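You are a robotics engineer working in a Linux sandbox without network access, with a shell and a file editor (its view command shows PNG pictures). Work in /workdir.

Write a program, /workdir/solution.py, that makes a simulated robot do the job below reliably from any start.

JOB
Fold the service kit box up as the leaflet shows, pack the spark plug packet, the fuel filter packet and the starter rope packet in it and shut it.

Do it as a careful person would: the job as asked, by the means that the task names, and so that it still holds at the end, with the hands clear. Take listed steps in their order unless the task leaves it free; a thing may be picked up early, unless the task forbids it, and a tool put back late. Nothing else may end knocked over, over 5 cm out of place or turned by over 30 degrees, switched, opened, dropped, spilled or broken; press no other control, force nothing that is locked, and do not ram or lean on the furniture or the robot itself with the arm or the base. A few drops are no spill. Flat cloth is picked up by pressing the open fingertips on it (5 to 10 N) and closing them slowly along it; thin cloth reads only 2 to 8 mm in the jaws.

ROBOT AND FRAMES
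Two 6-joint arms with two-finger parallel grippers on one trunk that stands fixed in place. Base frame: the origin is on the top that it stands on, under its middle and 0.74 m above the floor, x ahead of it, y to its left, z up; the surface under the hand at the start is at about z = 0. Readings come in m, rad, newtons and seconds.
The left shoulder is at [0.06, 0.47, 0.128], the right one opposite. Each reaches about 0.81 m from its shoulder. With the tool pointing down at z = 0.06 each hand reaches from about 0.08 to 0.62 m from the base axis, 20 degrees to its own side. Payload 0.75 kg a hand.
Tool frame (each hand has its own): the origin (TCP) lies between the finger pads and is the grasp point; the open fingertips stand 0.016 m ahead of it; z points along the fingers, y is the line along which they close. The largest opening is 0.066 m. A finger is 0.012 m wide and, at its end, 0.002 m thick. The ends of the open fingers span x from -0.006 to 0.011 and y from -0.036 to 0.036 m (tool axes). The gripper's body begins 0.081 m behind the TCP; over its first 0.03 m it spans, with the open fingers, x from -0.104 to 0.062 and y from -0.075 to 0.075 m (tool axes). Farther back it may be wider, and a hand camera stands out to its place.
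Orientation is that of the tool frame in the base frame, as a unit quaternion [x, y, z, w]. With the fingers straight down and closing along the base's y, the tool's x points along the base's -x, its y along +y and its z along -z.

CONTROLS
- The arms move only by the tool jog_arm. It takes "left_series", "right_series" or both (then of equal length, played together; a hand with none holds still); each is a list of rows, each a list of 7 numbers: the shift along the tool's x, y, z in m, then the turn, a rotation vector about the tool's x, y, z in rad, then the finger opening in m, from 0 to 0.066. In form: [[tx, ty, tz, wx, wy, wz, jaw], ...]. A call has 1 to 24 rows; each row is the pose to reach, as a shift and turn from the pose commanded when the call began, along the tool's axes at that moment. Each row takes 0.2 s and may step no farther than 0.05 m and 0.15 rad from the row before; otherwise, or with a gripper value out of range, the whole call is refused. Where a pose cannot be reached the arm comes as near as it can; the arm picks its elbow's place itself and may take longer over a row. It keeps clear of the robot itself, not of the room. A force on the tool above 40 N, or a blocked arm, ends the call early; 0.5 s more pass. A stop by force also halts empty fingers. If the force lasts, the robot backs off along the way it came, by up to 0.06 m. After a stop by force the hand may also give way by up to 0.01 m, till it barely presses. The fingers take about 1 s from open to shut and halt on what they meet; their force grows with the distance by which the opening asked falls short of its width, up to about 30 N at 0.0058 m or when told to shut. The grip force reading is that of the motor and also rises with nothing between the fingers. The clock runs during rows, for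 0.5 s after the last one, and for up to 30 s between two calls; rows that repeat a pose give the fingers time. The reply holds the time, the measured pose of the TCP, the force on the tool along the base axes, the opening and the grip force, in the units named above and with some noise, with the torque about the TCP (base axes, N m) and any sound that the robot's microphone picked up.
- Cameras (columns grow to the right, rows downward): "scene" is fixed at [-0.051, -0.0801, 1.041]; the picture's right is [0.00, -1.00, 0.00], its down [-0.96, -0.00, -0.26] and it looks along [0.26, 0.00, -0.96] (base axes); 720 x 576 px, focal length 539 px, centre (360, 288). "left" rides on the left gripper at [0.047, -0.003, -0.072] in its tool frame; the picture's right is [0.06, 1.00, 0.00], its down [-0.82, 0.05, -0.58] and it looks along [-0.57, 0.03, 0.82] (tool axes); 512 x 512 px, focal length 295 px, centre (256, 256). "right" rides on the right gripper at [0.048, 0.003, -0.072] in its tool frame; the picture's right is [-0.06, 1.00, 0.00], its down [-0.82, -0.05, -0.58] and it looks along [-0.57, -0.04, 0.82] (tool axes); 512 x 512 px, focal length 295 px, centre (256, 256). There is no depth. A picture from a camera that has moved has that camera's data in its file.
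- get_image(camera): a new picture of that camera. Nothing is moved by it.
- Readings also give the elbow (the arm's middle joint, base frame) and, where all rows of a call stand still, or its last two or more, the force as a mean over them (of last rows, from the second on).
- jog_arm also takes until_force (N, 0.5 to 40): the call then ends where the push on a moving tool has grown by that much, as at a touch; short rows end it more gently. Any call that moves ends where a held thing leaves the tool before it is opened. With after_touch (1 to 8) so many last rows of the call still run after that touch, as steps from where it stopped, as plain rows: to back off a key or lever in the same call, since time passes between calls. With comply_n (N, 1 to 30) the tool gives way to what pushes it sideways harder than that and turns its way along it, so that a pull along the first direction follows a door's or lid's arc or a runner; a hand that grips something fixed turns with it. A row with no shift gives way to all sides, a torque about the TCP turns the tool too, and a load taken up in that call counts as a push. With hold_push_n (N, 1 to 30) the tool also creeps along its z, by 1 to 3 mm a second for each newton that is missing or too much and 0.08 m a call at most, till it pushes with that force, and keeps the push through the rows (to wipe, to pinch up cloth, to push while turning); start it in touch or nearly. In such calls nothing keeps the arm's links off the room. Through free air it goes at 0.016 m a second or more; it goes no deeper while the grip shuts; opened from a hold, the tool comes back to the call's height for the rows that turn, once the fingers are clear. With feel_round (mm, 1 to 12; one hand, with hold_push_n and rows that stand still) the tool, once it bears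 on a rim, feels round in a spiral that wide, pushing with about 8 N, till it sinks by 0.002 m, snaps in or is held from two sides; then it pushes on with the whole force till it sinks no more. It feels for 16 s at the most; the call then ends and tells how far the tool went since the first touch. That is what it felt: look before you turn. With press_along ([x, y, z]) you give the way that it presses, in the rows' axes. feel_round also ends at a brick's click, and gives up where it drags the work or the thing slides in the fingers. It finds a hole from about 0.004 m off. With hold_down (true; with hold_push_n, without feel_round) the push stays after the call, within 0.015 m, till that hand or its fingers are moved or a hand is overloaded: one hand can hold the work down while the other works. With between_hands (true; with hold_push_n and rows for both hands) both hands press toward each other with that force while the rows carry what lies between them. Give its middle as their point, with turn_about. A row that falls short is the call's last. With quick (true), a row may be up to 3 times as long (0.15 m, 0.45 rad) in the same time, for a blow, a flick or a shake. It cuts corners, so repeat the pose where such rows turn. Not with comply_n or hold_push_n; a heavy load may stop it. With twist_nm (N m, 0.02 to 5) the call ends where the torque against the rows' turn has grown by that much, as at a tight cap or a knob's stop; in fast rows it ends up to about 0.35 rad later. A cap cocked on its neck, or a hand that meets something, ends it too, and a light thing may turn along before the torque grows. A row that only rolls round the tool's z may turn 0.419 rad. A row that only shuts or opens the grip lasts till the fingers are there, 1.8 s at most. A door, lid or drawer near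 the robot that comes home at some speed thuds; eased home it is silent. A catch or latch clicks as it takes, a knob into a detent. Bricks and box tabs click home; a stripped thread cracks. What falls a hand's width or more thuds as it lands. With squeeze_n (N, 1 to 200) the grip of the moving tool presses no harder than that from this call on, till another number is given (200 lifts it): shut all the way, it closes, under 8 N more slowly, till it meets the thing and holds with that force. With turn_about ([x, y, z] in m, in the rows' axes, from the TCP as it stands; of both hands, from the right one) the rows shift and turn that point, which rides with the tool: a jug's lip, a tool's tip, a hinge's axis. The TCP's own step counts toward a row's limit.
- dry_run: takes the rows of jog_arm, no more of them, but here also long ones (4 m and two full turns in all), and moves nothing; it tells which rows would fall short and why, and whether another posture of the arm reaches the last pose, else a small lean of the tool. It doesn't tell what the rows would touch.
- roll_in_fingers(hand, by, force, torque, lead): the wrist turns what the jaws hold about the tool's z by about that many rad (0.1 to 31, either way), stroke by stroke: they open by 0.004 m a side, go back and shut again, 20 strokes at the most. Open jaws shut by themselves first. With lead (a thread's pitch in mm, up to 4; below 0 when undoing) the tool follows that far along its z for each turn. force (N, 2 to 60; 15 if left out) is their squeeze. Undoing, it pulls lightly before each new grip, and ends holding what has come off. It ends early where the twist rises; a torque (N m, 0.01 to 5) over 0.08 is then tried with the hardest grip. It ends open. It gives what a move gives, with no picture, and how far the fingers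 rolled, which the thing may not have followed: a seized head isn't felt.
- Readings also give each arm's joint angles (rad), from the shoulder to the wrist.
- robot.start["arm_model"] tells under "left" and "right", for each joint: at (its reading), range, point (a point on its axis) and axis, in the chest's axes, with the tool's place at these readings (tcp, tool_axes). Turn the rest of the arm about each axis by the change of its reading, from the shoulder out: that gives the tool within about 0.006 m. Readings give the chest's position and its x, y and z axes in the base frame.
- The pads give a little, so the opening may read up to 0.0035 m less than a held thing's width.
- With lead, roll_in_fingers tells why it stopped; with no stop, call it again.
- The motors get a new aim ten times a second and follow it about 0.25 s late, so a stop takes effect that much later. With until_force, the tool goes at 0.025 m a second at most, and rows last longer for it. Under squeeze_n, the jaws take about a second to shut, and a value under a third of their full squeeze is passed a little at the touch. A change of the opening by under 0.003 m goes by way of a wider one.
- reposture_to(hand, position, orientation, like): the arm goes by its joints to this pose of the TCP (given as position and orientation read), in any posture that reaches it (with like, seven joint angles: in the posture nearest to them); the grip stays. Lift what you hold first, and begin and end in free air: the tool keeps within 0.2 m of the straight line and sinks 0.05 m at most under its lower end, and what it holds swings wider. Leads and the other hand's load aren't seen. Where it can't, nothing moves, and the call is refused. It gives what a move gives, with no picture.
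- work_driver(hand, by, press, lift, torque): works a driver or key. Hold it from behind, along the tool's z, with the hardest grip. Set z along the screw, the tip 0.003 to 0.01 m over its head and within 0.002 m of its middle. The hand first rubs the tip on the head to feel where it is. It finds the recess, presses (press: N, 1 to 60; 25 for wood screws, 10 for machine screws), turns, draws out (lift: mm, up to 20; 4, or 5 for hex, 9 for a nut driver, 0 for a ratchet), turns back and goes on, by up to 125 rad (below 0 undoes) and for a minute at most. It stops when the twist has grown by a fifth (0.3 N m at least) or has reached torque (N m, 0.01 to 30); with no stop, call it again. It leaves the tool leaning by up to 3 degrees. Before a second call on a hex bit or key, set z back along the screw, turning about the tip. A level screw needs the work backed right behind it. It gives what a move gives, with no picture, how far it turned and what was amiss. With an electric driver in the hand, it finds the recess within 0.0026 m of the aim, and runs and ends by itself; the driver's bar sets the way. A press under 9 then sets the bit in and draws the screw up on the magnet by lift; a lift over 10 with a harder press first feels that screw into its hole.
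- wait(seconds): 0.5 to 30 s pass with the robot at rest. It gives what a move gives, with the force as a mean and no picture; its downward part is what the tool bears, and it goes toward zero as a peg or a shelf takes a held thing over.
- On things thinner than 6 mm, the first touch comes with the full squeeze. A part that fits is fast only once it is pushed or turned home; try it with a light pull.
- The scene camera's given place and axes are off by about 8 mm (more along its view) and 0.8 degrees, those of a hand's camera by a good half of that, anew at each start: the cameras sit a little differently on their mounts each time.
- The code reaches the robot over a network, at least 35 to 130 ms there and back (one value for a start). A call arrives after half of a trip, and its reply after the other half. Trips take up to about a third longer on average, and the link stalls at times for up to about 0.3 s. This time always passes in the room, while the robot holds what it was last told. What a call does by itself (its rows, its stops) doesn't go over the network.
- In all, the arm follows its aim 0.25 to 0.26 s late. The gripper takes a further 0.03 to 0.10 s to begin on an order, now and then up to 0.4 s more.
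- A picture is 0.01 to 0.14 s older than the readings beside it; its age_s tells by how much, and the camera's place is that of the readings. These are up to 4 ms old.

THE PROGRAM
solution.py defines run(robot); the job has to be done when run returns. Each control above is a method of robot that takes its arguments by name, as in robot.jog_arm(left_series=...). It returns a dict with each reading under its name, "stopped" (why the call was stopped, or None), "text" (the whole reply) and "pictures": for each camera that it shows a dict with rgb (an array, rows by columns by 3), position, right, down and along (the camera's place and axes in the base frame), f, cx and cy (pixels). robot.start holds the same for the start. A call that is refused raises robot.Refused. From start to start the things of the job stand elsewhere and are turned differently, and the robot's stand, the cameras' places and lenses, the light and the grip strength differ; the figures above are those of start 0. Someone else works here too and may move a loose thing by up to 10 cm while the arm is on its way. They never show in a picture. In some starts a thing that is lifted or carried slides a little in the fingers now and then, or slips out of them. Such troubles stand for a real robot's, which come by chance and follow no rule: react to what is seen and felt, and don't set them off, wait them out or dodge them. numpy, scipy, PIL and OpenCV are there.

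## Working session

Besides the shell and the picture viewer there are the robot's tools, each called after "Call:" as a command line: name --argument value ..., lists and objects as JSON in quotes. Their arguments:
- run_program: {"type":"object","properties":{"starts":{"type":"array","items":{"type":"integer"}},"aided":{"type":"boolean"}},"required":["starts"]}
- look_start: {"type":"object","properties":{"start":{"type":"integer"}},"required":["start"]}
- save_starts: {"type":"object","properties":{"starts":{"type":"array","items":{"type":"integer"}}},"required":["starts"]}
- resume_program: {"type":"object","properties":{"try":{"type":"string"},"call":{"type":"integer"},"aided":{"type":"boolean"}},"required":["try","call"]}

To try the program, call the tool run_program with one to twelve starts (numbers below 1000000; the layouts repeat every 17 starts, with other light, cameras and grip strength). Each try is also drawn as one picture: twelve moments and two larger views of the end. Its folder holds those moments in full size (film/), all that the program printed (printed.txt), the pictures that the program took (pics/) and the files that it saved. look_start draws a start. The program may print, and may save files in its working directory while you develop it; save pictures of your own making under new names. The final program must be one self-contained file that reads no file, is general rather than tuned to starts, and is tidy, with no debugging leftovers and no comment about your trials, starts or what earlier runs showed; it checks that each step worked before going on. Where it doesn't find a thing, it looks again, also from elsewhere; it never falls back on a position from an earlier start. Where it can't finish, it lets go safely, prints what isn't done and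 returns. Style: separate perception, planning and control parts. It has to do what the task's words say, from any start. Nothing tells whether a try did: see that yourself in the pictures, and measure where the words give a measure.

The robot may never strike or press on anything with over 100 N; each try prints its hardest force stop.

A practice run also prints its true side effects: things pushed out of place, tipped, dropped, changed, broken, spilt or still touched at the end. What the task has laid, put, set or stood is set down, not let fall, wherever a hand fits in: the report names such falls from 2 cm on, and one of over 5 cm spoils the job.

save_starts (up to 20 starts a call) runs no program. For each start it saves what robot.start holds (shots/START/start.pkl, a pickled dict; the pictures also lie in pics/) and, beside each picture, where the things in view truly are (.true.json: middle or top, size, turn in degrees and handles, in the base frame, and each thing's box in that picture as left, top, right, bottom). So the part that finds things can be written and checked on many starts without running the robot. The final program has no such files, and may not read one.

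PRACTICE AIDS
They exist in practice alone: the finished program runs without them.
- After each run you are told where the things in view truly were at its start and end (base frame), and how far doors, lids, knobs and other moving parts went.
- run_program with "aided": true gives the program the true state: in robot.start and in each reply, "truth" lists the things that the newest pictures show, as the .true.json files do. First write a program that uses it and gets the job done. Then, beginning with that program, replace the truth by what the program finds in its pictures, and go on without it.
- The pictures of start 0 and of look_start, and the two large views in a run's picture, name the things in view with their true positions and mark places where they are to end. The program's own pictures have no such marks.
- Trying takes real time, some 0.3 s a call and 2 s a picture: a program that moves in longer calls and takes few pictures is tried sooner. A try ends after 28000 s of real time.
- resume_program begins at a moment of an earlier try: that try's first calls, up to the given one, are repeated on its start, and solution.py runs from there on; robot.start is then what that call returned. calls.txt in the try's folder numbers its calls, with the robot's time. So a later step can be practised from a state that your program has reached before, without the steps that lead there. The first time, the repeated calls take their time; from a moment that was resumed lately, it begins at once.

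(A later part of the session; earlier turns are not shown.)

```bash
cd /workdir; cat src/10_geometry.py src/20_perception.py
```

```text
import contextlib
import copy
import functools
import itertools
import re
from collections import Counter, namedtuple

import cv2
import numpy as np
from scipy.optimize import least_squares
from scipy.sparse import csgraph, csr_matrix
from scipy.spatial.distance import cdist
from scipy.spatial.transform import Rotation

# ======================================================================================
# Geometry: poses (4 x 4 matrices), the arms and the carton
# ======================================================================================

EX, EY, EZ = np.eye(3)
HANDS = ("left", "right")
OTHER = {"left": "right", "right": "left"}
DEG = np.pi / 180


def unit(v):
    v = np.asarray(v, float)
    return v / np.maximum(np.linalg.norm(v, axis=-1, keepdims=True), 1e-12)


def rotation(vector):
    angle = max(float(np.dot(vector, vector)) ** 0.5, 1e-12)
    x, y, z = np.divide(vector, angle)
    K = np.array([[0, -z, y], [z, 0, -x], [-y, x, 0]])
    return np.eye(3) + np.sin(angle) * K + (1 - np.cos(angle)) * K @ K


def rotation_vector(matrix):
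    return Rotation.from_matrix(matrix).as_rotvec()


def pose(position=(0, 0, 0), axes=np.eye(3)):
    T = np.eye(4)
    T[:3, :3], T[:3, 3] = axes, position
    return T


def inverse(T):
    return pose(-T[:3, :3].T @ T[:3, 3], T[:3, :3].T)


def transform(T, points):
    return np.asarray(points, float) @ T[:3, :3].T + T[:3, 3]


def _about(axis, angle):
    c, s = np.cos(angle), np.sin(angle)
    i, j = (axis + 1) % 3, (axis + 2) % 3
    R = np.zeros(np.shape(angle) + (3, 3))
    R[..., axis, axis] = 1
    R[..., i, i] = R[..., j, j] = c
    R[..., j, i], R[..., i, j] = s, -s
    return R


def table_pose(x, y, yaw):
    T = np.zeros(np.shape(yaw) + (4, 4))
    T[..., :3, :3], T[..., 0, 3], T[..., 1, 3], T[..., 3, 3] = _about(2, yaw), x, y, 1
    return T


def table_place(T):
    return np.array([T[0, 3], T[1, 3], np.arctan2(T[1, 0], T[0, 0])])


def raised(T, height):
    return pose(height * EZ) @ T


def withdrawn(T, distance):
    return T @ pose(-distance * EZ)


def tool_axes(pointing, closing):
    """Tool orientation from the way the fingers point and the line along which they close."""
    z = unit(pointing)
    y = unit(closing - z * (z @ closing))
    return np.column_stack([np.cross(y, z), y, z])


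def blend(A, B, t):
    turn = rotation_vector(A[:3, :3].T @ B[:3, :3])
    return pose(A[:3, 3] + t * (B[:3, 3] - A[:3, 3]), A[:3, :3] @ rotation(t * turn))


def wrap(angle):
    return (angle + np.pi) % (2 * np.pi) - np.pi


# ---- arms ----------------------------------------------------------------------------

SHOULDER = {"left": np.array([0.06, 0.47, 0.128]), "right": np.array([0.06, -0.47, 0.128])}
SENSE = {"left": -1.0, "right": 1.0}
UPPER_ARM, FOREARM, HAND_LENGTH, ELBOW_SET = 0.3059, 0.3, 0.2, 0.1962
JOINT_LOW = np.array([-2.9, -1.7, 0.35, -2.0, 0.3, -2.95])
JOINT_HIGH = np.array([2.9, 1.14, 3.0, 2.0, 2.1, 2.95])
JOINT_STIFFNESS = np.array([155, 260, 230, 55, 62, 30.0])      # N m per rad
JOINT_FRICTION = np.array([0.15, 2.6, 2.0, 0.1, 0.2, 0.05])     # N m, as it shows in the force reading
JAW_OPEN = 0.066
TIP = np.array([0.0035, 0.0, 0.0155])      # middle of the shut fingertips in the tool frame
NO_FORCE = np.zeros(3)

Waypoint = namedtuple("Waypoint", "pose jaw force", defaults=(None, NO_FORCE))


def arm_chain(hand, q):
    """Tool poses, elbows and wrists for joint angles q (..., 6)."""
    q, s = np.asarray(q, float), SENSE[hand]
    waist = _about(2, s * q[..., 0])
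    elbow = SHOULDER[hand] + UPPER_ARM * (waist @ _about(1, q[..., 1] + ELBOW_SET))[..., 2]
    forearm = waist @ _about(1, q[..., 1] + q[..., 2])
    wrist = elbow + FOREARM * forearm[..., 2]
    R = forearm @ _about(2, s * q[..., 3]) @ _about(1, q[..., 4]) @ _about(2, s * q[..., 5])
    T = np.zeros(q.shape[:-1] + (4, 4))
    T[..., :3, :3], T[..., :3, 3], T[..., 3, 3] = R, wrist + HAND_LENGTH * R[..., 2], 1
    return T, elbow, wrist


def forward(hand, q):
    return arm_chain(hand, q)[0]


def solve_joints(hand, T):
    """Joint angles (elbow up, wrist bent forward) for tool poses T (..., 4, 4); a pose out of
    reach gives the stretched arm, which lies outside the joint limits."""
    s, R = SENSE[hand], T[..., :3, :3]
    d = T[..., :3, 3] - HAND_LENGTH * R[..., 2] - SHOULDER[hand]
    yaw = np.arctan2(d[..., 1], d[..., 0])
    cos = np.clip(((d * d).sum(-1) - UPPER_ARM ** 2 - FOREARM ** 2) / (2 * UPPER_ARM * FOREARM), -1, 1)
    bend = np.arccos(cos)
    lift = (np.arctan2(np.hypot(d[..., 0], d[..., 1]), d[..., 2])
            - np.arctan2(FOREARM * np.sin(bend), UPPER_ARM + FOREARM * cos))
    M = np.swapaxes(_about(2, yaw) @ _about(1, lift + bend), -1, -2) @ R
    return np.stack([s * yaw, lift - ELBOW_SET, bend + ELBOW_SET, s * np.arctan2(M[..., 1, 2], M[..., 0, 2]),
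                     np.arccos(np.clip(M[..., 2, 2], -1, 1)), s * np.arctan2(M[..., 2, 1], -M[..., 2, 0])], -1)


def joint_margin(q):
    return np.minimum(q - JOINT_LOW, JOINT_HIGH - q).min(-1)


def joint_axes(hand, q):
    """Direction of each joint's axis and a point on it."""
    (T, elbow, wrist), s = arm_chain(hand, q), SENSE[hand]
    waist = _about(2, s * q[0])
    forearm = waist @ _about(1, q[1] + q[2])
    axes = [s * EZ, waist[:, 1], waist[:, 1], s * forearm[:, 2], (forearm @ _about(2, s * q[3]))[:, 1], s * T[:3, 2]]
    return np.array(axes), np.array([SHOULDER[hand], SHOULDER[hand], elbow, wrist, wrist, wrist])


def gravity_torque(hand, q):
    (T, elbow, wrist), (axes, points) = arm_chain(hand, q), joint_axes(hand, q)
    links = [(0.8, 0.35 * SHOULDER[hand] + 0.65 * elbow, 2), (0.75, 0.4 * elbow + 0.6 * wrist, 3),
             (0.65, wrist + T[:3, :3] @ [-0.01, 0, 0.085], 6)]
    torque = np.zeros(6)
    for mass, centre, n in links:
        torque[:n] += (np.cross(centre - points[:n], -9.81 * mass * EZ) * axes[:n]).sum(1)
    return torque


def joint_yield(hand, q, force):
    """How far the joints give way when the fingertips exert force."""
    axes, points = joint_axes(hand, q)
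    return np.cross(axes, transform(forward(hand, q), TIP) - points) @ force / JOINT_STIFFNESS


def bracing(force):
    """The force of the hand that holds the carton down while the other exerts force; the table's friction helps it."""
    return np.r_[-0.6 * force[:2], -16.0 - 0.6 * max(force[2], 0)]


def friction_force(hand, q, heading):
    """What the joints' friction adds to the force that the arm believes it exerts."""
    axes, points = joint_axes(hand, q)
    return np.linalg.solve(np.hstack([np.cross(axes, forward(hand, q)[:3, 3] - points), axes]), JOINT_FRICTION * heading)[:3]


def push_reading(hand, q, force):
    """About what the arm reads while it builds up force against the friction of its shoulder and elbow; q is (..., 6)."""
    T, elbow, wrist = arm_chain(hand, q)
    axis = unit(np.cross(EZ, wrist - SHOULDER[hand]))
    a, b = (JOINT_FRICTION[j] * np.sign((np.cross(axis, T[..., :3, 3] - joint) * force).sum(-1, keepdims=True))
            for j, joint in ((1, SHOULDER[hand]), (2, elbow)))
    friction = (a * (wrist - elbow) - b * (wrist - SHOULDER[hand])) / (UPPER_ARM * FOREARM * np.sin(q[..., 2:3] - ELBOW_SET) + 1e-6)
    return np.linalg.norm(force + friction, axis=-1)


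def fingertip(side, jaw):
    """Middle of one fingertip's inner edge in the tool frame; side 0 gives the point between both."""
    return TIP + side * jaw / 2 * EY


def tool_at(point, axes, tool_point=TIP):
    """The tool pose that puts tool_point on point."""
    return pose(np.asarray(point, float) - axes @ tool_point, axes)


# Balls that enclose the robot: x, y, z in the tool frame and radius, in mm.
_FINGER = np.array([(3.5, 2, 10, 5.5), (3.5, 3.5, 0, 8), (3.5, 6, -15, 11), (3.5, 9, -34, 15), (3.5, 13, -55, 19),
                    (0, 21, -72, 20)])
_PALM = np.array([(0, y, -93, 29) for y in (-50, -25, 0, 25, 50)]
                 + [(47, 0, -72, 22), (-82, 0, -108, 31), (-48, 0, -112, 28), (0, 0, -130, 36), (0, 0, -168, 36), (0, 0, -200, 40)])
GRIPPER_BALLS = np.vstack([np.stack([_FINGER, _FINGER * [1, -1, 1, 1]], 1).reshape(-1, 4), _PALM]) / 1000
JAW_TRAVEL = np.outer([0.5, -0.5] * len(_FINGER) + [0] * len(_PALM), EY)
ABOVE_TIPS, ABOVE_FINGERS = slice(4, None), slice(2 * len(_FINGER), None)


def balls_of(centres, radius):
    return np.concatenate([centres, np.broadcast_to(radius, np.shape(centres)[:-1])[..., None]], -1)


def gripper_balls(T, jaw):
    local = GRIPPER_BALLS[:, :3] + np.asarray(jaw, float)[..., None, None] * JAW_TRAVEL
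    return balls_of(local @ np.swapaxes(T[..., :3, :3], -1, -2) + T[..., None, :3, 3], GRIPPER_BALLS[:, 3])


def arm_balls(hand, q, jaw):
    T, elbow, wrist = arm_chain(hand, q)
    links = [wrist + t * (elbow - wrist) for t in (0.17, 0.34, 0.5, 0.67, 0.84, 1)]
    links += [elbow + t * (SHOULDER[hand] - elbow) for t in (0.2, 0.4)]
    return np.concatenate([gripper_balls(T, jaw), balls_of(np.stack(links, -2), 0.045)], -2)


def gap_between(balls, others):
    """Least gap between each group of balls (..., n, 4) and the others (m, 4)."""
    others = np.reshape(others, (-1, 4))
    if not len(others):
        return np.ones(balls.shape[:-2])
    parts = np.array_split(balls.reshape(-1, 4), 1 + balls.size * len(others) // 4000000)
    gaps = np.concatenate([(cdist(part[:, :3], others[:, :3]) - others[:, 3]).min(1) - part[:, 3] for part in parts])
    return gaps.reshape(balls.shape[:-1]).min(-1)


# ---- carton --------------------------------------------------------------------------
# Carton frame: origin on the table under the middle of the floor, x across, y towards the lid.

CARD = 0.003
HALF_WIDTH, HALF_DEPTH, RIM = 0.0965, 0.0616, 0.050
EAR_HINGE, WING_HINGE, LID_HINGE, FLAP_HINGE = 0.0584, 0.092, 0.1085, 0.2216

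Panel = namedtuple("Panel", "parent hinge outward outline cut")


def _panel(parent, hinge, outward, corners, creases, mirror=1):
    """corners run anticlockwise, in mm on the flat blank; creases numbers the sides that are not cut."""
    outline = np.array(corners, float) * [mirror, 1] / 1000
    cut = [(outline[i], outline[(i + 1) % len(outline)])[::mirror] for i in range(len(outline)) if i not in creases]
    return Panel(parent, np.array([hinge[0] * mirror, hinge[1], CARD / 2]),
                 np.array([outward[0] * mirror, outward[1], 0.0]), outline[::mirror], cut)


def _both_halves(corners):
    return corners + [(-x, y) for x, y in corners[::-1]]


def _blank():
    floor = _panel(None, (0, 0), (0, 1), _both_halves([(96.5, -61.6), (96.5, 61.6)]), range(4))
    for x0, x1 in ((0.035, 0.0715), (-0.0715, -0.035)):
        slot = np.array([(x0, -0.0528), (x1, -0.0528), (x1, -0.0571), (x0, -0.0571)])
        floor.cut.extend(zip(slot, np.roll(slot, -1, 0)))
    panels = {
        "floor": floor,
        "front wall": _panel("floor", (0, -HALF_DEPTH), (0, -1), _both_halves([(98.2, -109.2), (98.2, -61.6)]), (1, 3)),
        "wall top": _panel("front wall", (0, -0.1087), (0, -1), _both_halves([(93.9, -115.6), (94.3, -109.2)]), (1, 3)),
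        "inner wall": _panel("wall top", (0, -0.1156), (0, -1), _both_halves(
            [(36.2, -160.8), (37.2, -163.8), (69.4, -163.8), (70.4, -160.8), (91.2, -160.8), (93.9, -115.6)]), (5,)),
        "back wall": _panel("floor", (0, HALF_DEPTH), (0, 1), _both_halves([(96.9, 61.6), (96.9, 108.5)]), (1, 3)),
        "lid": _panel("back wall", (0, LID_HINGE), (0, 1), _both_halves([(93, 108.5), (93, 222.5)]), range(4)),
        "flap": _panel("lid", (0, FLAP_HINGE), (0, 1), _both_halves([(87.5, 222.5), (75.9, 261.8)]), (3,)),
    }
    for name, s in (("left", -1), ("right", 1)):
        side = name + " side"
        panels[side] = _panel("floor", (HALF_WIDTH, 0), (1, 0),
                              [(96.5, -58.4), (143.9, -58.4), (143.9, 58.4), (96.5, 58.4)], (0, 2, 3), s)
        panels[name + " front ear"] = _panel(
            side, (0.121, -EAR_HINGE), (0, -1),
            [(99.9, -58.4), (99.9, -118.3), (131.9, -118.3), (142, -98.2), (142, -58.4)], (4,), s)
        panels[name + " back ear"] = _panel(
            side, (0.121, EAR_HINGE), (0, 1), [(99.9, 58.4), (142, 58.4), (142, 93.3), (132, 113.4), (99.9, 113.4)], (0,), s)
        panels[name + " wing"] = _panel(
            "lid", (WING_HINGE, 0.165), (1, 0), [(93, 115.5), (102.5, 117.7), (114.8, 129.4), (123.8, 143.3),
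                                                 (131.5, 158.6), (131.5, 200.9), (93, 216)], (6,), s)
    return panels


PANELS = _blank()
FLAT = {name: 0.0 for name in PANELS}
HINGE_AXES = {name: np.cross(panel.outward, EZ) for name, panel in PANELS.items()}


def crease_turn(name, angle):
    """What a fold by angle (any shape) does to a panel, seen from its parent."""
    axis, hinge, T = np.abs(HINGE_AXES[name]).argmax(), PANELS[name].hinge, np.zeros(np.shape(angle) + (4, 4))
    T[..., :3, :3] = _about(axis, angle * HINGE_AXES[name][axis])
    T[..., :3, 3], T[..., 3, 3] = hinge - T[..., :3, :3] @ hinge, 1
    return T


def panel_pose(angles, name):
    """The pose that takes a panel's points from the flat blank to their folded places."""
    return panel_pose(angles, PANELS[name].parent) @ crease_turn(name, angles[name]) if PANELS[name].parent else np.eye(4)


def panel_poses(angles):
    poses = {"floor": np.eye(4)}
    for name, panel in list(PANELS.items())[1:]:
        poses[name] = poses[panel.parent] @ crease_turn(name, angles[name])
    return poses


def family(name):
    """A panel and all that hang on it."""
    return {name}.union(*(family(child) for child, panel in PANELS.items() if panel.parent == name))


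NUMBERS = {name: number for number, name in enumerate(PANELS)}
CARRIES = np.array([[part in family(name) and name != "floor" for part in PANELS] for name in PANELS])


def folded(name, fold):
    """The angles that make up a fold. The narrow wall top and the inner wall go together, under the latter's name;
    the lower of their creases takes the fold first."""
    if name != "inner wall":
        return {name: fold}
    lower = min(max(fold / 2, fold - 20 * DEG), 90 * DEG)
    return {"wall top": lower, "inner wall": fold - lower}


def fold_of(angles, name):
    return sum(angles[part] for part in folded(name, 0))


ROLLED = {"front wall": 89.5 * DEG, "wall top": 86 * DEG, "inner wall": 93 * DEG}


def is_rolled(angles):
    """Whether the front stands as it only does with its tabs in their slots."""
    return angles["front wall"] > 80 * DEG and fold_of(angles, "inner wall") > 155 * DEG


def tucked(wall, slope):
    """The folds of a lid that slopes up by so much from level, with its flap's edge against the inner wall."""
    ridge = HALF_DEPTH + (LID_HINGE - HALF_DEPTH) * np.cos(wall) - (FLAP_HINGE - LID_HINGE) * np.cos(slope)
    return {"back wall": wall, "lid": np.pi - slope - wall, "flap": slope + np.arccos(np.clip((ridge + 0.0517) / 0.0402, -1, 1))}


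def lid_slope(angles):
    return np.pi - angles["back wall"] - angles["lid"]


def inside_outline(outline, points):
    """Which of the points (..., 2) lie in the polygon."""
< truncated lines 362-610 >
...self.OWNERS[keep])
        edges = chosen(edges, view.cells(edges.pixels)[2])
        return chosen(edges, ~self.hides(eye, edges.points))

    @classmethod
    def support(cls, view, eye, folds, name):
        """For each row of fold angles, how much of a panel's cut edges lies on edges in the picture."""
        own = np.flatnonzero((cls.OWNERS == NUMBERS[name]) & (cls.CREASE_SIDES == 0))[::3]
        T = panel_pose(dict(zip(PANELS, folds.T)), name)
        points, tangents = (vectors[own] @ np.swapaxes(T[:, :3, :3], 1, 2) for vectors in (cls.POINTS, cls.TANGENTS))
        edges = projected(view, eye, points + T[:, None, :3, 3], tangents, None)
        return (np.maximum(view.edge_votes(edges.pixels, edges.normals, 4), -0.1) * edges.weights).sum(1)

    def probes(self, eye):
        """Points that must show card (sign 1), and points of the table round about that must not (sign -1)."""
        faces = np.vstack([transform(T, lifted(FACE_POINTS[name], CARD / 2)) for T, name in zip(self.poses, PANELS)])
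        ground = self.GROUND[~self.hides(eye, self.GROUND)]
        ground = ground[cdist(ground[:, :2], faces[::3, :2]).min(1) < 0.05]
        return np.vstack([faces, ground]), np.r_[np.ones(len(faces)), -np.ones(len(ground))]

    def levers(self, edges):
        """How each edge point moves with each fold angle."""
        axes = np.array([T[:3, :3] @ HINGE_AXES[name] for T, name in zip(self.poses, PANELS)])
        hinges = np.array([transform(T, panel.hinge) for T, panel in zip(self.poses, PANELS.values())])
        return np.cross(axes, edges.points[:, None] - hinges) * CARRIES.T[edges.panels, :, None]


def scan_folds(sightings, angles, scans):
    """The folds that lay the edges of some panels best on those in the pictures, and whether they stand out from all others.
    sightings are views with the cameras' poses in the carton's frame; scans gives each panel's range, parents first.
    A beam search that ignores what is hidden is followed by a closer look at its best finds, and at tucked-in lids, whose cut edges are all hidden."""
    def votes_for(folds):
        shape, votes = Shape(dict(zip(PANELS, folds))), np.zeros(len(PANELS))
        for view, eye in sightings:
            edges = shape.edges(view, eye)
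            votes += np.bincount(edges.panels, view.edge_votes(edges.pixels, edges.normals, 3) * edges.weights, len(PANELS))
        return votes

    beam, scores = np.array([[angles[name] for name in PANELS]]), np.zeros(1)
    for name, (low, high) in scans.items():
        grid = np.arange(low, high, {"back wall": 1, "lid": 1, "wall top": 14}.get(name, 1.5) * DEG)
        beam, scores = np.repeat(beam, len(grid), 0), np.repeat(scores, len(grid))
        beam[:, NUMBERS[name]] = np.resize(grid, len(beam))
        own = family(name).difference(*(family(other) for other in scans if other in family(name) - {name}))
        for (view, eye), part in itertools.product(sightings, own):
            scores += np.concatenate([Shape.support(view, eye, folds, part) for folds in np.array_split(beam, 1 + len(beam) // 2000)])
        beam, scores = (column[np.argsort(-scores)[:500]] for column in (beam, scores))
    guesses = [tucked(wall * DEG, slope * DEG) for wall in (86, 88, 90) for slope in np.arange(-4, 21, 1.5)]
    guesses = [guess for guess in guesses if all(name in scans and fold < scans[name][1] for name, fold in guess.items())]
    beam = np.vstack([[{**angles, **guess}[name] for name in PANELS] for guess in guesses] + [beam])
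    corners = np.concatenate([panel_pose(dict(zip(PANELS, beam.T)), name) @ lifted(lifted(PANELS[name].outline, 0.0), 1.0).T for name in scans], -1)
    finds = list(range(len(guesses) + 1))
    for k in range(len(beam)):
        if len(finds) < 60 + len(guesses) and np.abs(corners[finds] - corners[k]).max((1, 2)).min() > 0.0025:
            finds.append(k)
    votes, moving = np.array([votes_for(beam[k]) for k in finds]), CARRIES[[NUMBERS[name] for name in scans]].any(0)
    votes = votes.sum(1) - votes[:, ~moving].sum(1).max()      # it counts against a find that it would hide edges that are seen
    best = finds[votes.argmax()]
    rival = np.where(np.linalg.norm(corners[finds] - corners[best], axis=1).max(1) > 0.01, votes, 0).max()
    return {name: beam[best, NUMBERS[name]] for name in scans}, 0.9 * votes.max() > rival + 10


def _finger_edges():
    """Outline of the open fingertips in the tool frame, running so that the picture's normals point away from them."""
    lines = [((8.5, 33, 15.5), (-1.5, 33, 15.5)), ((-2, 33, 13), (-6.8, 33, -14)), ((13.2, 43.6, -8.3), (8.7, 35, 14.3))]
    return along_segments([np.array(line[::-s]) * [1e-3, s * 1e-3, 1e-3] for s in (-1, 1) for line in lines], 0.001)


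class Fit(namedtuple("Fit", "state covariance matched share")):
    """A proposed estimate, and the number and share of edge points that bear it out."""

    @property
    def good(self):
        return self.matched > 35 and self.share > 0.5


class Estimator:
    """Kalman filter over the arms' joint offsets, the cameras' mounting errors, and the carton's place and fold angles."""

    OFFSETS = {"left": slice(0, 6), "right": slice(12, 18)}
    MOUNT = {"left": slice(6, 12), "right": slice(18, 24), "scene": slice(24, 30)}
    CARTON, FOLDS = slice(30, 33), slice(33, 33 + len(PANELS))
    PICTURE_NOISE = np.r_[[0.0006] * 3, [0.0025] * 3] ** 2
    FINGER_EDGES = _finger_edges()

    def __init__(self):
        arm = [0.015, 0.012, 0.012, 0.04, 0.04, 0.04, 0.004, 0.004, 0.006, 0.007, 0.007, 0.007]
        self.covariance = np.diag(np.array(arm + arm + [0.008, 0.008, 0.016, 0.012, 0.012, 0.012, 1, 1, 1] + [0.001] * len(PANELS)) ** 2)
        self.state = np.zeros(len(self.covariance))

    @property
    def carton(self):
        return table_pose(*self.state[self.CARTON])

    @property
    def angles(self):
        return self._angles(self.state)

    def _angles(self, state):
        return dict(zip(PANELS, state[self.FOLDS]))

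    def doubt(self, name):
        """Standard deviation of a fold."""
        parts = [self.FOLDS.start + NUMBERS[part] for part in folded(name, 0)]
        return np.sqrt(self.covariance[np.ix_(parts, parts)].sum())

    def offsets(self, hand):
        return self.state[self.OFFSETS[hand]]

    def corrected(self, hand, joints, read_pose, state=None):
        """True pose of something on the hand whose pose is read as read_pose."""
        offsets = (self.state if state is None else state)[self.OFFSETS[hand]]
        return forward(hand, joints + offsets) @ inverse(forward(hand, joints)) @ read_pose

    def eye(self, view, state=None):
        """True pose of the view's camera in the base frame."""
        state = self.state if state is None else state
        eye = view.given @ nudge(state[self.MOUNT[view.camera]])
        return eye if view.camera == "scene" else self.corrected(view.camera, view.joints, eye, state)

    def carton_eye(self, view, state):
        return inverse(table_pose(*state[self.CARTON])) @ self.eye(view, state)

    # ---- what is known without looking ----

    def _assume(self, indices, values, spreads):
        self.state[indices] = values
        self.covariance[indices, :] = self.covariance[:, indices] = 0
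        self.covariance[indices, indices] = np.square(spreads)

    def place_carton(self, place, shift, turn):
        """Take a new guess at the carton's place, that uncertain and unrelated to all else."""
        self._assume(np.r_[self.CARTON], place, [shift, shift, turn])

    def expect_folds(self, angles, spread):
        for name, angle in angles.items():
            self._assume(self.FOLDS.start + NUMBERS[name], angle, spread)

    def blur_front(self):
        """The two creases on top of the front wall lie so close together that only their sum is well known."""
        parts, way = [self.FOLDS.start + NUMBERS[name] for name in FRONT], 0.4 * np.array([-0.14, 1, -0.86])
        self.covariance[np.ix_(parts, parts)] += np.outer(way, way)

    def loosen(self, shift, turn, fold=0.0):
        """The carton may have moved by about so much; a crease that has been bent may have, too."""
        folds = fold * np.where(np.abs(self.state[self.FOLDS]) > 2 * DEG, 1, 0.3) * (np.arange(len(PANELS)) > 0)
        self.covariance[30:, 30:] += np.diag(np.r_[shift, shift, turn, folds] ** 2)

    # ---- what the pictures tell ----

    def _eye_jacobian(self, predict, view, state):
        eye, H = predict(view, state), np.zeros((6, len(state)))
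        for k in np.r_[self.OFFSETS.get(view.camera, slice(0, 0)), self.MOUNT[view.camera], self.CARTON]:
            H[:, k] = pose_step(eye, predict(view, state + 1e-5 * (np.arange(len(state)) == k))) / 1e-5
        return H

    def _aligned(self, view, predict, points, telling, score):
        """The state that best lays a model on the picture, by a narrowing random search over what is uncertain of the camera's pose.
        score rates many tries at the pixels of points, given their blur; telling are those that the search is laid out for."""
        eye, draw, size = predict(view, self.state), np.random.default_rng(0), len(self.state)
        root = np.linalg.cholesky(self.covariance + 1e-12 * np.eye(size))
        eye_moves = self._eye_jacobian(predict, view, self.state) @ root
        ways = np.linalg.svd((view.pose_jacobian(eye, telling) @ eye_moves).reshape(-1, size), full_matrices=False)[2][:6]
        moves, pixels = view.pose_jacobian(eye, points) @ eye_moves @ ways.T, view.project(eye, points)
        best, scatter = np.zeros(6), np.eye(6) * 2.0
        for _ in range(8):
            tries = np.vstack([best, draw.multivariate_normal(best, scatter, 400)])
            shifts = np.einsum("nij,kj->kni", moves, tries, optimize=True)
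            blur = np.sqrt(np.median(shifts.var(0).sum(-1)))
            elite = tries[np.argsort((tries ** 2).sum(1) - score(pixels + shifts, blur))[:30]]
            best, scatter = elite[0], np.cov(elite.T) + 0.05 * scatter
            if blur < 2:
                break
        return self.state + root @ ways.T @ best

    def _refined(self, view, state, predict, edges_of):
        """Iterated Kalman update from the distances between the model's edges and the picture's, which has a small error
        of its own in the camera's pose."""
        n, jacobian = len(state), self._eye_jacobian(predict, view, state)
        x, mean, prior = np.r_[state, np.zeros(6)], np.r_[self.state, np.zeros(6)], np.diag(np.r_[np.zeros(n), 1 / self.PICTURE_NOISE])
        prior[:n, :n] = np.linalg.inv(self.covariance)
        for reach in (6, 4, 3, 3, 2.5, 2.5):
            eye = predict(view, x[:n]) @ nudge(x[n:])
            edges, levers = edges_of(eye, x[:n])
            if not len(edges.points):
                return Fit(self.state, self.covariance, 0, 0)
            misses, clearness = view.find_steps(edges.pixels, edges.normals, reach)
            own = np.einsum("ni,nij->nj", edges.normals, view.pose_jacobian(eye, edges.points))
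            J = np.hstack([own @ jacobian, own])
            J[:, self.FOLDS] = -np.einsum("nj,nkj->nk", own[:, :3], levers @ eye[:3, :3])
            found = edges.weights * np.clip(clearness / 0.05 - 0.8, 0, 1)
            weights = 0.15 * found / (max(0.6, reach / 3) ** 2 + misses ** 2)
            information = prior + J.T @ (J * weights[:, None])
            x = x + np.linalg.solve(information, prior @ (mean - x) + J.T @ (weights * misses))
        matched = found @ (np.abs(misses) < 1)
        return Fit(x[:n], np.linalg.inv(information)[:n, :n], matched, matched / (edges.weights.sum() + 1))

    def fit_fingers(self, view):
        """What the outline of the open fingertips tells of a hand camera's mounting."""
        def predict(view, state):
            return inverse(view.tool) @ view.given @ nudge(state[self.MOUNT[view.camera]])

        def edges_of(eye, state):
            edges = projected(view, eye, *self.FINGER_EDGES, np.zeros(len(self.FINGER_EDGES[0])))
            return edges, np.zeros((len(edges.points), len(PANELS), 3))

        def score(pixels, blur):
            outside, inside = (light[view.cells(pixels + side * np.clip(blur / 2, 2.5, 9) * edges.normals)[:2]] for side in (1, -1))
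            return np.clip((outside - inside) / 0.35, -1, 1).sum(-1)

        edges, light = edges_of(predict(view, self.state), None)[0], np.minimum(view.logarithms(1.0)[0], np.log(130))
        return self._refined(view, self._aligned(view, predict, edges.points, edges.points, score), predict, edges_of)

    def fit_carton(self, view, unknown=()):
        """What the view would make of the estimate, going by all panels but the unknown ones and those that hang on them."""
        def edges_of(eye, state):
            shape = Shape(self._angles(state))
            edges = shape.edges(view, eye, set(PANELS).difference(*map(family, unknown)))
            return edges, shape.levers(edges)

        def score(pixels, blur):
            return (view.edge_votes(pixels[:, :len(steady.points)], steady.normals, max(2.0, 0.3 * blur)) @ steady.weights
                    + 0.5 * view.votes(view.card, pixels[:, len(steady.points):]) @ signs)

        eye = self.carton_eye(view, self.state)
        steady, (probes, signs) = edges_of(eye, self.state)[0], Shape(self.angles).probes(eye)
        inside = view.shows(view.project(eye, probes), -40)
        steady = chosen(steady, slice(None, None, 1 + len(steady.points) // 250))
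        probes, signs = (column[inside][::1 + inside.sum() // 350] for column in (probes, signs))
        state = self.state if len(steady.points) < 12 else self._aligned(
            view, self.carton_eye, np.vstack([steady.points, probes]), steady.points, score)
        return self._refined(view, state, self.carton_eye, edges_of)

    def confirm(self, views, names):
        """Take over what the views tell, if two or more of them bear out the estimate and fix the folds of these panels."""
        trial, good = copy.deepcopy(self), 0
        for view in views:
            fit = trial.fit_carton(view)
            if fit.good:
                trial.accept(fit)
                good += 1
        sure = good >= 2 and all(trial.doubt(name) < 2 * DEG for name in names if name != "wall top")
        if sure:
            self.accept(trial)
        return sure

    def sensitivity(self, view, tool, name):
        """By how many pixels, all told, a panel's edges would move with its fold, were the view's camera riding on the pose tool."""
        eye, shape = inverse(self.carton) @ tool @ inverse(view.tool) @ view.given, Shape(self.angles)
        edges = shape.edges(view, eye, {name})
        moves = np.einsum("nij,nj->ni", view.pose_jacobian(eye, edges.points)[..., :3], shape.levers(edges)[:, NUMBERS[name]] @ eye[:3, :3])
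        return np.sqrt(edges.weights @ (moves * edges.normals).sum(1) ** 2)

    def accept(self, fit):
        self.state, self.covariance = fit.state, (fit.covariance + fit.covariance.T) / 2
```

```bash
cd /workdir; sed -n 358,440p src/10_geometry.py; sed -n 1,176p src/20_perception.py
```

```text
def inside_outline(outline, points):
    """Which of the points (..., 2) lie in the polygon."""
    a, b = outline, np.roll(outline, -1, 0)
    x, y = points[..., 0, None], points[..., 1, None]
    crossing = a[:, 0] + (y - a[:, 1]) * (b[:, 0] - a[:, 0]) / np.where(b[:, 1] == a[:, 1], 1, b[:, 1] - a[:, 1])
    return (((a[:, 1] > y) != (b[:, 1] > y)) & (x < crossing)).sum(-1) % 2 == 1


def along_segments(segments, spacing):
    """Evenly spread points on line segments, with the direction of the segment at each."""
    points, directions = [], []
    for a, b in segments:
        n = max(1, int(np.linalg.norm(b - a) / spacing))
        points.append(a + np.outer(np.arange(1, n + 1) / (n + 1), b - a))
        directions.append(np.tile(unit(b - a), (n, 1)))
    return np.vstack(points), np.vstack(directions)


def lifted(points, z):
    return np.concatenate([points, np.full(np.shape(points)[:-1] + (1,), z)], -1)


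def _face_points(outline, spacing):
    low, high = outline.min(0), outline.max(0)
    counts = np.maximum(np.round((high - low) / spacing), 1).astype(int)
    grid = np.stack(np.meshgrid(*[(np.arange(n) + 0.5) / n for n in counts]), -1).reshape(-1, 2)
    points = low + grid * (high - low)
    return points[inside_outline(outline, points)]


FACE_POINTS = {name: _face_points(panel.outline, 0.012) for name, panel in PANELS.items()}
RIM_POINTS = {name: np.vstack([panel.outline, along_segments(zip(panel.outline, np.roll(panel.outline, -1, 0)), 0.012)[0]])
              for name, panel in PANELS.items()}


def carton_balls(angles, names=PANELS, table=np.eye(4)):
    """Small balls all over those parts of the named panels that stand above the table."""
    poses = panel_poses(angles)
    points = np.vstack([np.zeros((0, 3))] + [transform(poses[name], lifted(np.vstack([RIM_POINTS[name], FACE_POINTS[name]]), CARD / 2))
                                             for name in names])
    return balls_of(transform(table, points[points[:, 2] > 2 * CARD]), CARD / 2)


def carton_rim(angles):
    poses = panel_poses(angles)
    return np.vstack([transform(poses[name], lifted(RIM_POINTS[name], CARD / 2)) for name in PANELS])


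# A crease is a spring up to its elastic range. Beyond, it folds under a steady moment and keeps part of the fold.
CREASE_MOMENT, CREASE_RANGE, CREASE_SET = 1.8, 14.5 * DEG, 0.585      # the moment in N m per m of crease


def rest_after(fold):
    return max(0.0, CREASE_SET * (fold - CREASE_RANGE))


def crease_moment(name, angle, rest):
    length, farthest = np.ptp(PANELS[name].outline @ HINGE_AXES[name][:2]), CREASE_RANGE + max(rest, 0) / CREASE_SET
    return CREASE_MOMENT * length * np.clip((angle - rest) / (farthest - rest), -1, 1)


# ---- other things --------------------------------------------------------------------

PACKETS = {"starter rope": (0.056, 0.046, 0.018), "fuel filter": (0.046, 0.030, 0.020), "spark plug": (0.075, 0.022, 0.020)}
LEAFLET, LEAFLET_LEAN = (0.420, 0.193, 0.265), 0.153      # a board on a foot; its top leans so far back along its own y

Packet = namedtuple("Packet", "place size doubt")      # the size as it lies, height last; how far off the place may be


def cuboid_corners(size):
    return np.array(list(itertools.product((-0.5, 0.5), (-0.5, 0.5), (0, 1)))) * size


def packet_balls(packet, frame=np.eye(4)):
    length, width, height = packet.size
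    grid = itertools.product(*[np.linspace(-1, 1, int(side / 0.01) + 1) * (side / 2 - 0.007) for side in (length, width)])
    return balls_of(transform(frame @ table_pose(*packet.place), lifted(np.array(list(grid)), height - 0.007)), 0.008)


# ======================================================================================
# Perception: the carton, and with it the errors of the arms and cameras
# ======================================================================================


class View:
    """One picture with its camera's data as given, and the maps drawn from it."""

    DIRECTIONS = 8

    def __init__(self, camera, picture, joints=None, tool=None):
        self.camera, self.joints, self.tool = camera, joints, tool
        axes = np.column_stack([picture["right"], picture["down"], picture["along"]])
        self.given = pose(picture["position"], Rotation.from_matrix(axes).as_matrix())
        self.f, self.centre = picture["f"], np.array([picture["cx"], picture["cy"]]) - 0.5
        self.rgb = np.ascontiguousarray(picture["rgb"])
        self.size = np.array(self.rgb.shape[1::-1])
        r, g, b = self.logarithms(1.5)
        brightness, tint = self.rgb.max(2), np.maximum(np.abs(r - b), 1.6 * np.abs(r - g))
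        self.robot = grown(opened((brightness < 72) & (tint < 0.33) | (brightness < 120) & (tint < 0.21), 2), 3)
        # wood, paper and robot are alike in this mix of colours, in any light; card stands out
        yellowness = 2 * g - r - b
        self.card = (yellowness > np.percentile(yellowness, 25) + 0.06) & (r - g > 0.03) & ~self.robot

    def logarithms(self, blur):
        return np.moveaxis(np.log(cv2.GaussianBlur(np.float32(self.rgb), (0, 0), blur) + 10), 2, 0)

    def edge_distances(self):
        """For each direction, the distance from each pixel to the nearest edge on card that runs across that direction."""
        r, g, b = self.logarithms(0.7)
        dx, dy = (cv2.Sobel(np.dstack([(r + g) / 2, 2 * (g - b), 0 * b]), -1, *order, scale=125) for order in ((1, 0), (0, 1)))
        edges = (cv2.Canny(np.int16(dx), np.int16(dy), 28, 55, L2gradient=True) > 0) & grown(self.card, 3)
        doubled = np.arctan2(2 * (dx * dy).sum(2), (dx * dx - dy * dy).sum(2))
        return np.array([cv2.distanceTransform(np.uint8(~(edges & (np.cos(doubled - 2 * np.pi * k / self.DIRECTIONS) > 0.72))), cv2.DIST_L2, 3)
                         for k in range(self.DIRECTIONS)], np.float16)

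    def project(self, eye, points):
        """Pixels of points seen from the camera pose eye; points behind it land far outside."""
        p = (points - eye[:3, 3]) @ eye[:3, :3]
        return np.where(p[..., 2:] > 0.01, self.f * p[..., :2] / np.maximum(p[..., 2:], 0.01) + self.centre, -1e4)

    def on_plane(self, eye, pixels, z):
        rays = lifted((np.asarray(pixels, float) - self.centre) / self.f, 1.0) @ eye[:3, :3].T
        return eye[:3, 3] + rays * (z - eye[2, 3]) / np.minimum(rays[..., 2:], -1e-3)

    def shows(self, pixels, border=3):
        return ((pixels > border) & (pixels < self.size - 1 - border)).all(-1)

    def cells(self, pixels):
        """Rows and columns of pixels, and which of them are in the picture and not on the robot."""
        columns, rows = np.moveaxis(np.clip(pixels + 0.5, 0, self.size - 1).astype(int), -1, 0)
        return rows, columns, self.shows(pixels) & ~self.robot[rows, columns]

    def votes(self, mask, pixels):
        """1 for pixels in the mask, -1 for others, and 0 for those that cannot be seen."""
        rows, columns, clear = self.cells(pixels)
        return (2.0 * mask[rows, columns] - 1) * clear

    def edge_votes(self, pixels, normals, within):
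        """Like votes, for lying within so many pixels of an edge that runs across normals."""
        rows, columns, clear = self.cells(pixels)
        directions = np.round(np.arctan2(normals[..., 1], normals[..., 0]) * self.DIRECTIONS / np.pi).astype(int) % self.DIRECTIONS
        return (1 - 1.6 * np.minimum(np.float32(self.edge_distances[directions, rows, columns]) / within, 1) ** 2) * clear

    def pose_jacobian(self, eye, points):
        """Change of each pixel with a small shift and turn of the camera along its own axes."""
        x, y, z = ((points - eye[:3, 3]) @ eye[:3, :3]).T
        x, y, o = x / z, y / z, np.zeros_like(z)
        return self.f * np.stack([np.stack([-1 / z, o, x / z, x * y, -1 - x * x, y], -1),
                                  np.stack([o, -1 / z, y / z, 1 + y * y, -x * y, -x], -1)], 1)

    def find_steps(self, pixels, normals, reach):
        """Distance along each normal to the likeliest step in colour, and how clear that step is."""
        offsets = np.arange(-reach - 1.5, reach + 1.6, 0.5)
        lines = (pixels[:, None] + offsets[:, None] * normals[:, None])[:, :, None] + np.outer([-2, 0, 2], [-1, 1]) * normals[:, None, None, ::-1]
        lines = np.float32(lines).reshape(len(pixels), -1, 2)
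        colours = cv2.remap(np.float32(self.rgb), lines[..., 0], lines[..., 1], cv2.INTER_LINEAR, borderMode=cv2.BORDER_REPLICATE)
        values = colours.reshape(len(pixels), -1, 3, 3).mean(2) @ np.array([[0.25, 0.25, 0], [0.5, 0.5, -1.2]]).T
        steps = np.linalg.norm(values[:, 2:] - values[:, :-2], axis=-1) / (values[..., 0].mean(1, keepdims=True) + 10)
        before, here, after, offsets = steps[:, :-2], steps[:, 1:-1], steps[:, 2:], offsets[2:-2]
        appeal = np.where((here >= before) & (here > after), np.minimum(here, 0.25), 0) * np.exp(-2 * (offsets / reach) ** 2)
        best = np.arange(len(pixels)), appeal.argmax(1)
        curve = np.minimum(before[best] - 2 * here[best] + after[best], -1e-6)
        return offsets[best[1]] + 0.25 * np.clip((before[best] - after[best]) / curve, -1, 1), here[best] * (appeal[best] > 0)


def grown(mask, pixels):
    return cv2.dilate(np.uint8(mask), np.ones((2 * pixels + 1,) * 2)) > 0


def opened(mask, pixels):
    return cv2.morphologyEx(np.uint8(mask), cv2.MORPH_OPEN, np.ones((2 * pixels + 1,) * 2)) > 0


def nudge(step):
    return pose(step[:3], rotation(step[3:]))


def pose_step(A, B):
    D = inverse(A) @ B
    return np.r_[D[:3, 3], rotation_vector(D[:3, :3])]


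Edges = namedtuple("Edges", "points panels pixels normals weights")


def projected(view, eye, points, tangents, panels):
    """Edge points as they lie in the picture; points that crowd together in it weigh less."""
    pixels = view.project(eye, points)
    along = view.project(eye, points + Shape.SPACING * tangents) - pixels
    return Edges(points, panels, pixels, unit(along[..., ::-1] * [1, -1]), np.minimum(np.linalg.norm(along, axis=-1) / 4, 1))


def chosen(edges, which):
    return Edges(*(column[which] for column in edges))


def _blank_lines(spacing):
    """Points on both borders of each cut edge and each crease: position, tangent, panel's number, and the side of the crease."""
    rows = []
    for number, (name, panel) in enumerate(PANELS.items()):
        lines = [(panel.cut, z, 0) for z in (0.0, CARD) if panel.cut]
        if panel.parent:
            axis = HINGE_AXES[name][:2]
            span = (panel.outline - panel.hinge[:2])[(panel.outline - panel.hinge[:2]) @ panel.outward[:2] < 0.002] @ axis
            lines += [([panel.hinge[:2] + np.outer([span.min(), span.max()], axis)], CARD / 2, side) for side in (1, -1)]
        for segments, z, side in lines:
            points, tangents = along_segments(segments, spacing)
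            rows.append(np.column_stack([lifted(points, z), lifted(tangents, 0.0), np.tile([number, side], (len(points), 1))]))
    rows = np.vstack(rows)
    return rows[:, :3], rows[:, 3:6], rows[:, 6].astype(int), rows[:, 7]


def _blank_map():
    """The number of the panel at each square millimetre of the flat blank."""
    grid = (np.stack(np.meshgrid(np.arange(600), np.arange(600), indexing="ij"), -1) - 299.5) / 1000
    numbers = np.full((600, 600), -1, np.int8)
    for number, panel in enumerate(PANELS.values()):
        numbers[inside_outline(panel.outline, grid)] = number
    return numbers


class Shape:
    """The carton at given fold angles, as a camera would see it."""

    SPACING = 0.004
    POINTS, TANGENTS, OWNERS, CREASE_SIDES = _blank_lines(SPACING)
    OUTWARD = np.array([panel.outward for panel in PANELS.values()])[OWNERS]
    MAP = _blank_map()
    GROUND = lifted(np.stack(np.meshgrid(np.arange(-0.18, 0.181, 0.012), np.arange(-0.2, 0.301, 0.012)), -1).reshape(-1, 2), 0.0)

    def __init__(self, angles):
        self.folds, self.poses = np.array([angles[name] for name in PANELS]), np.array(list(panel_poses(angles).values()))

    def hides(self, eye, points):
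        """Which points have a panel between them and the camera."""
        local = (np.vstack([eye[:3, 3], points]) - self.poses[:, None, :3, 3]) @ self.poses[:, :3, :3] - CARD / 2 * EZ
        panels, crossing = np.nonzero(local[:, :1, 2] * local[:, 1:, 2] < 0)
        a, b = local[panels, 0], local[panels, crossing + 1]
        x, y = np.clip((a + (b - a) * a[:, 2:] / (a[:, 2:] - b[:, 2:]))[:, :2] * 1000 + 300, 0, 599).astype(int).T
        return np.bincount(crossing[self.MAP[x, y] == panels], minlength=len(points)) > 0

    def edges(self, view, eye, names=PANELS):
        """The cut edges and bent creases of the named panels that the camera sees."""
        half = self.folds[self.OWNERS] / 2
        keep = np.array([name in names for name in PANELS])[self.OWNERS] & ((self.CREASE_SIDES == 0) | (np.abs(half) > 12 * DEG))
        half, sides, poses = half[keep, None], self.CREASE_SIDES[keep, None], self.poses[self.OWNERS[keep]]
        corner = CARD / 2 / np.where(sides * half > 0, np.maximum(np.cos(half), 0.5), 1)
        flat = self.POINTS[keep] + sides * corner * (self.OUTWARD[keep] * np.sin(half) + EZ * np.cos(half))
        points, tangents = (np.einsum("nij,nj->ni", poses[:, :3, :3], vectors) for vectors in (flat, self.TANGENTS[keep]))
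        edges = projected(view, eye, points + poses[:, :3, 3], tangents, self.OWNERS[keep])
        edges = chosen(edges, view.cells(edges.pixels)[2])
        return chosen(edges, ~self.hides(eye, edges.points))

    @classmethod
```

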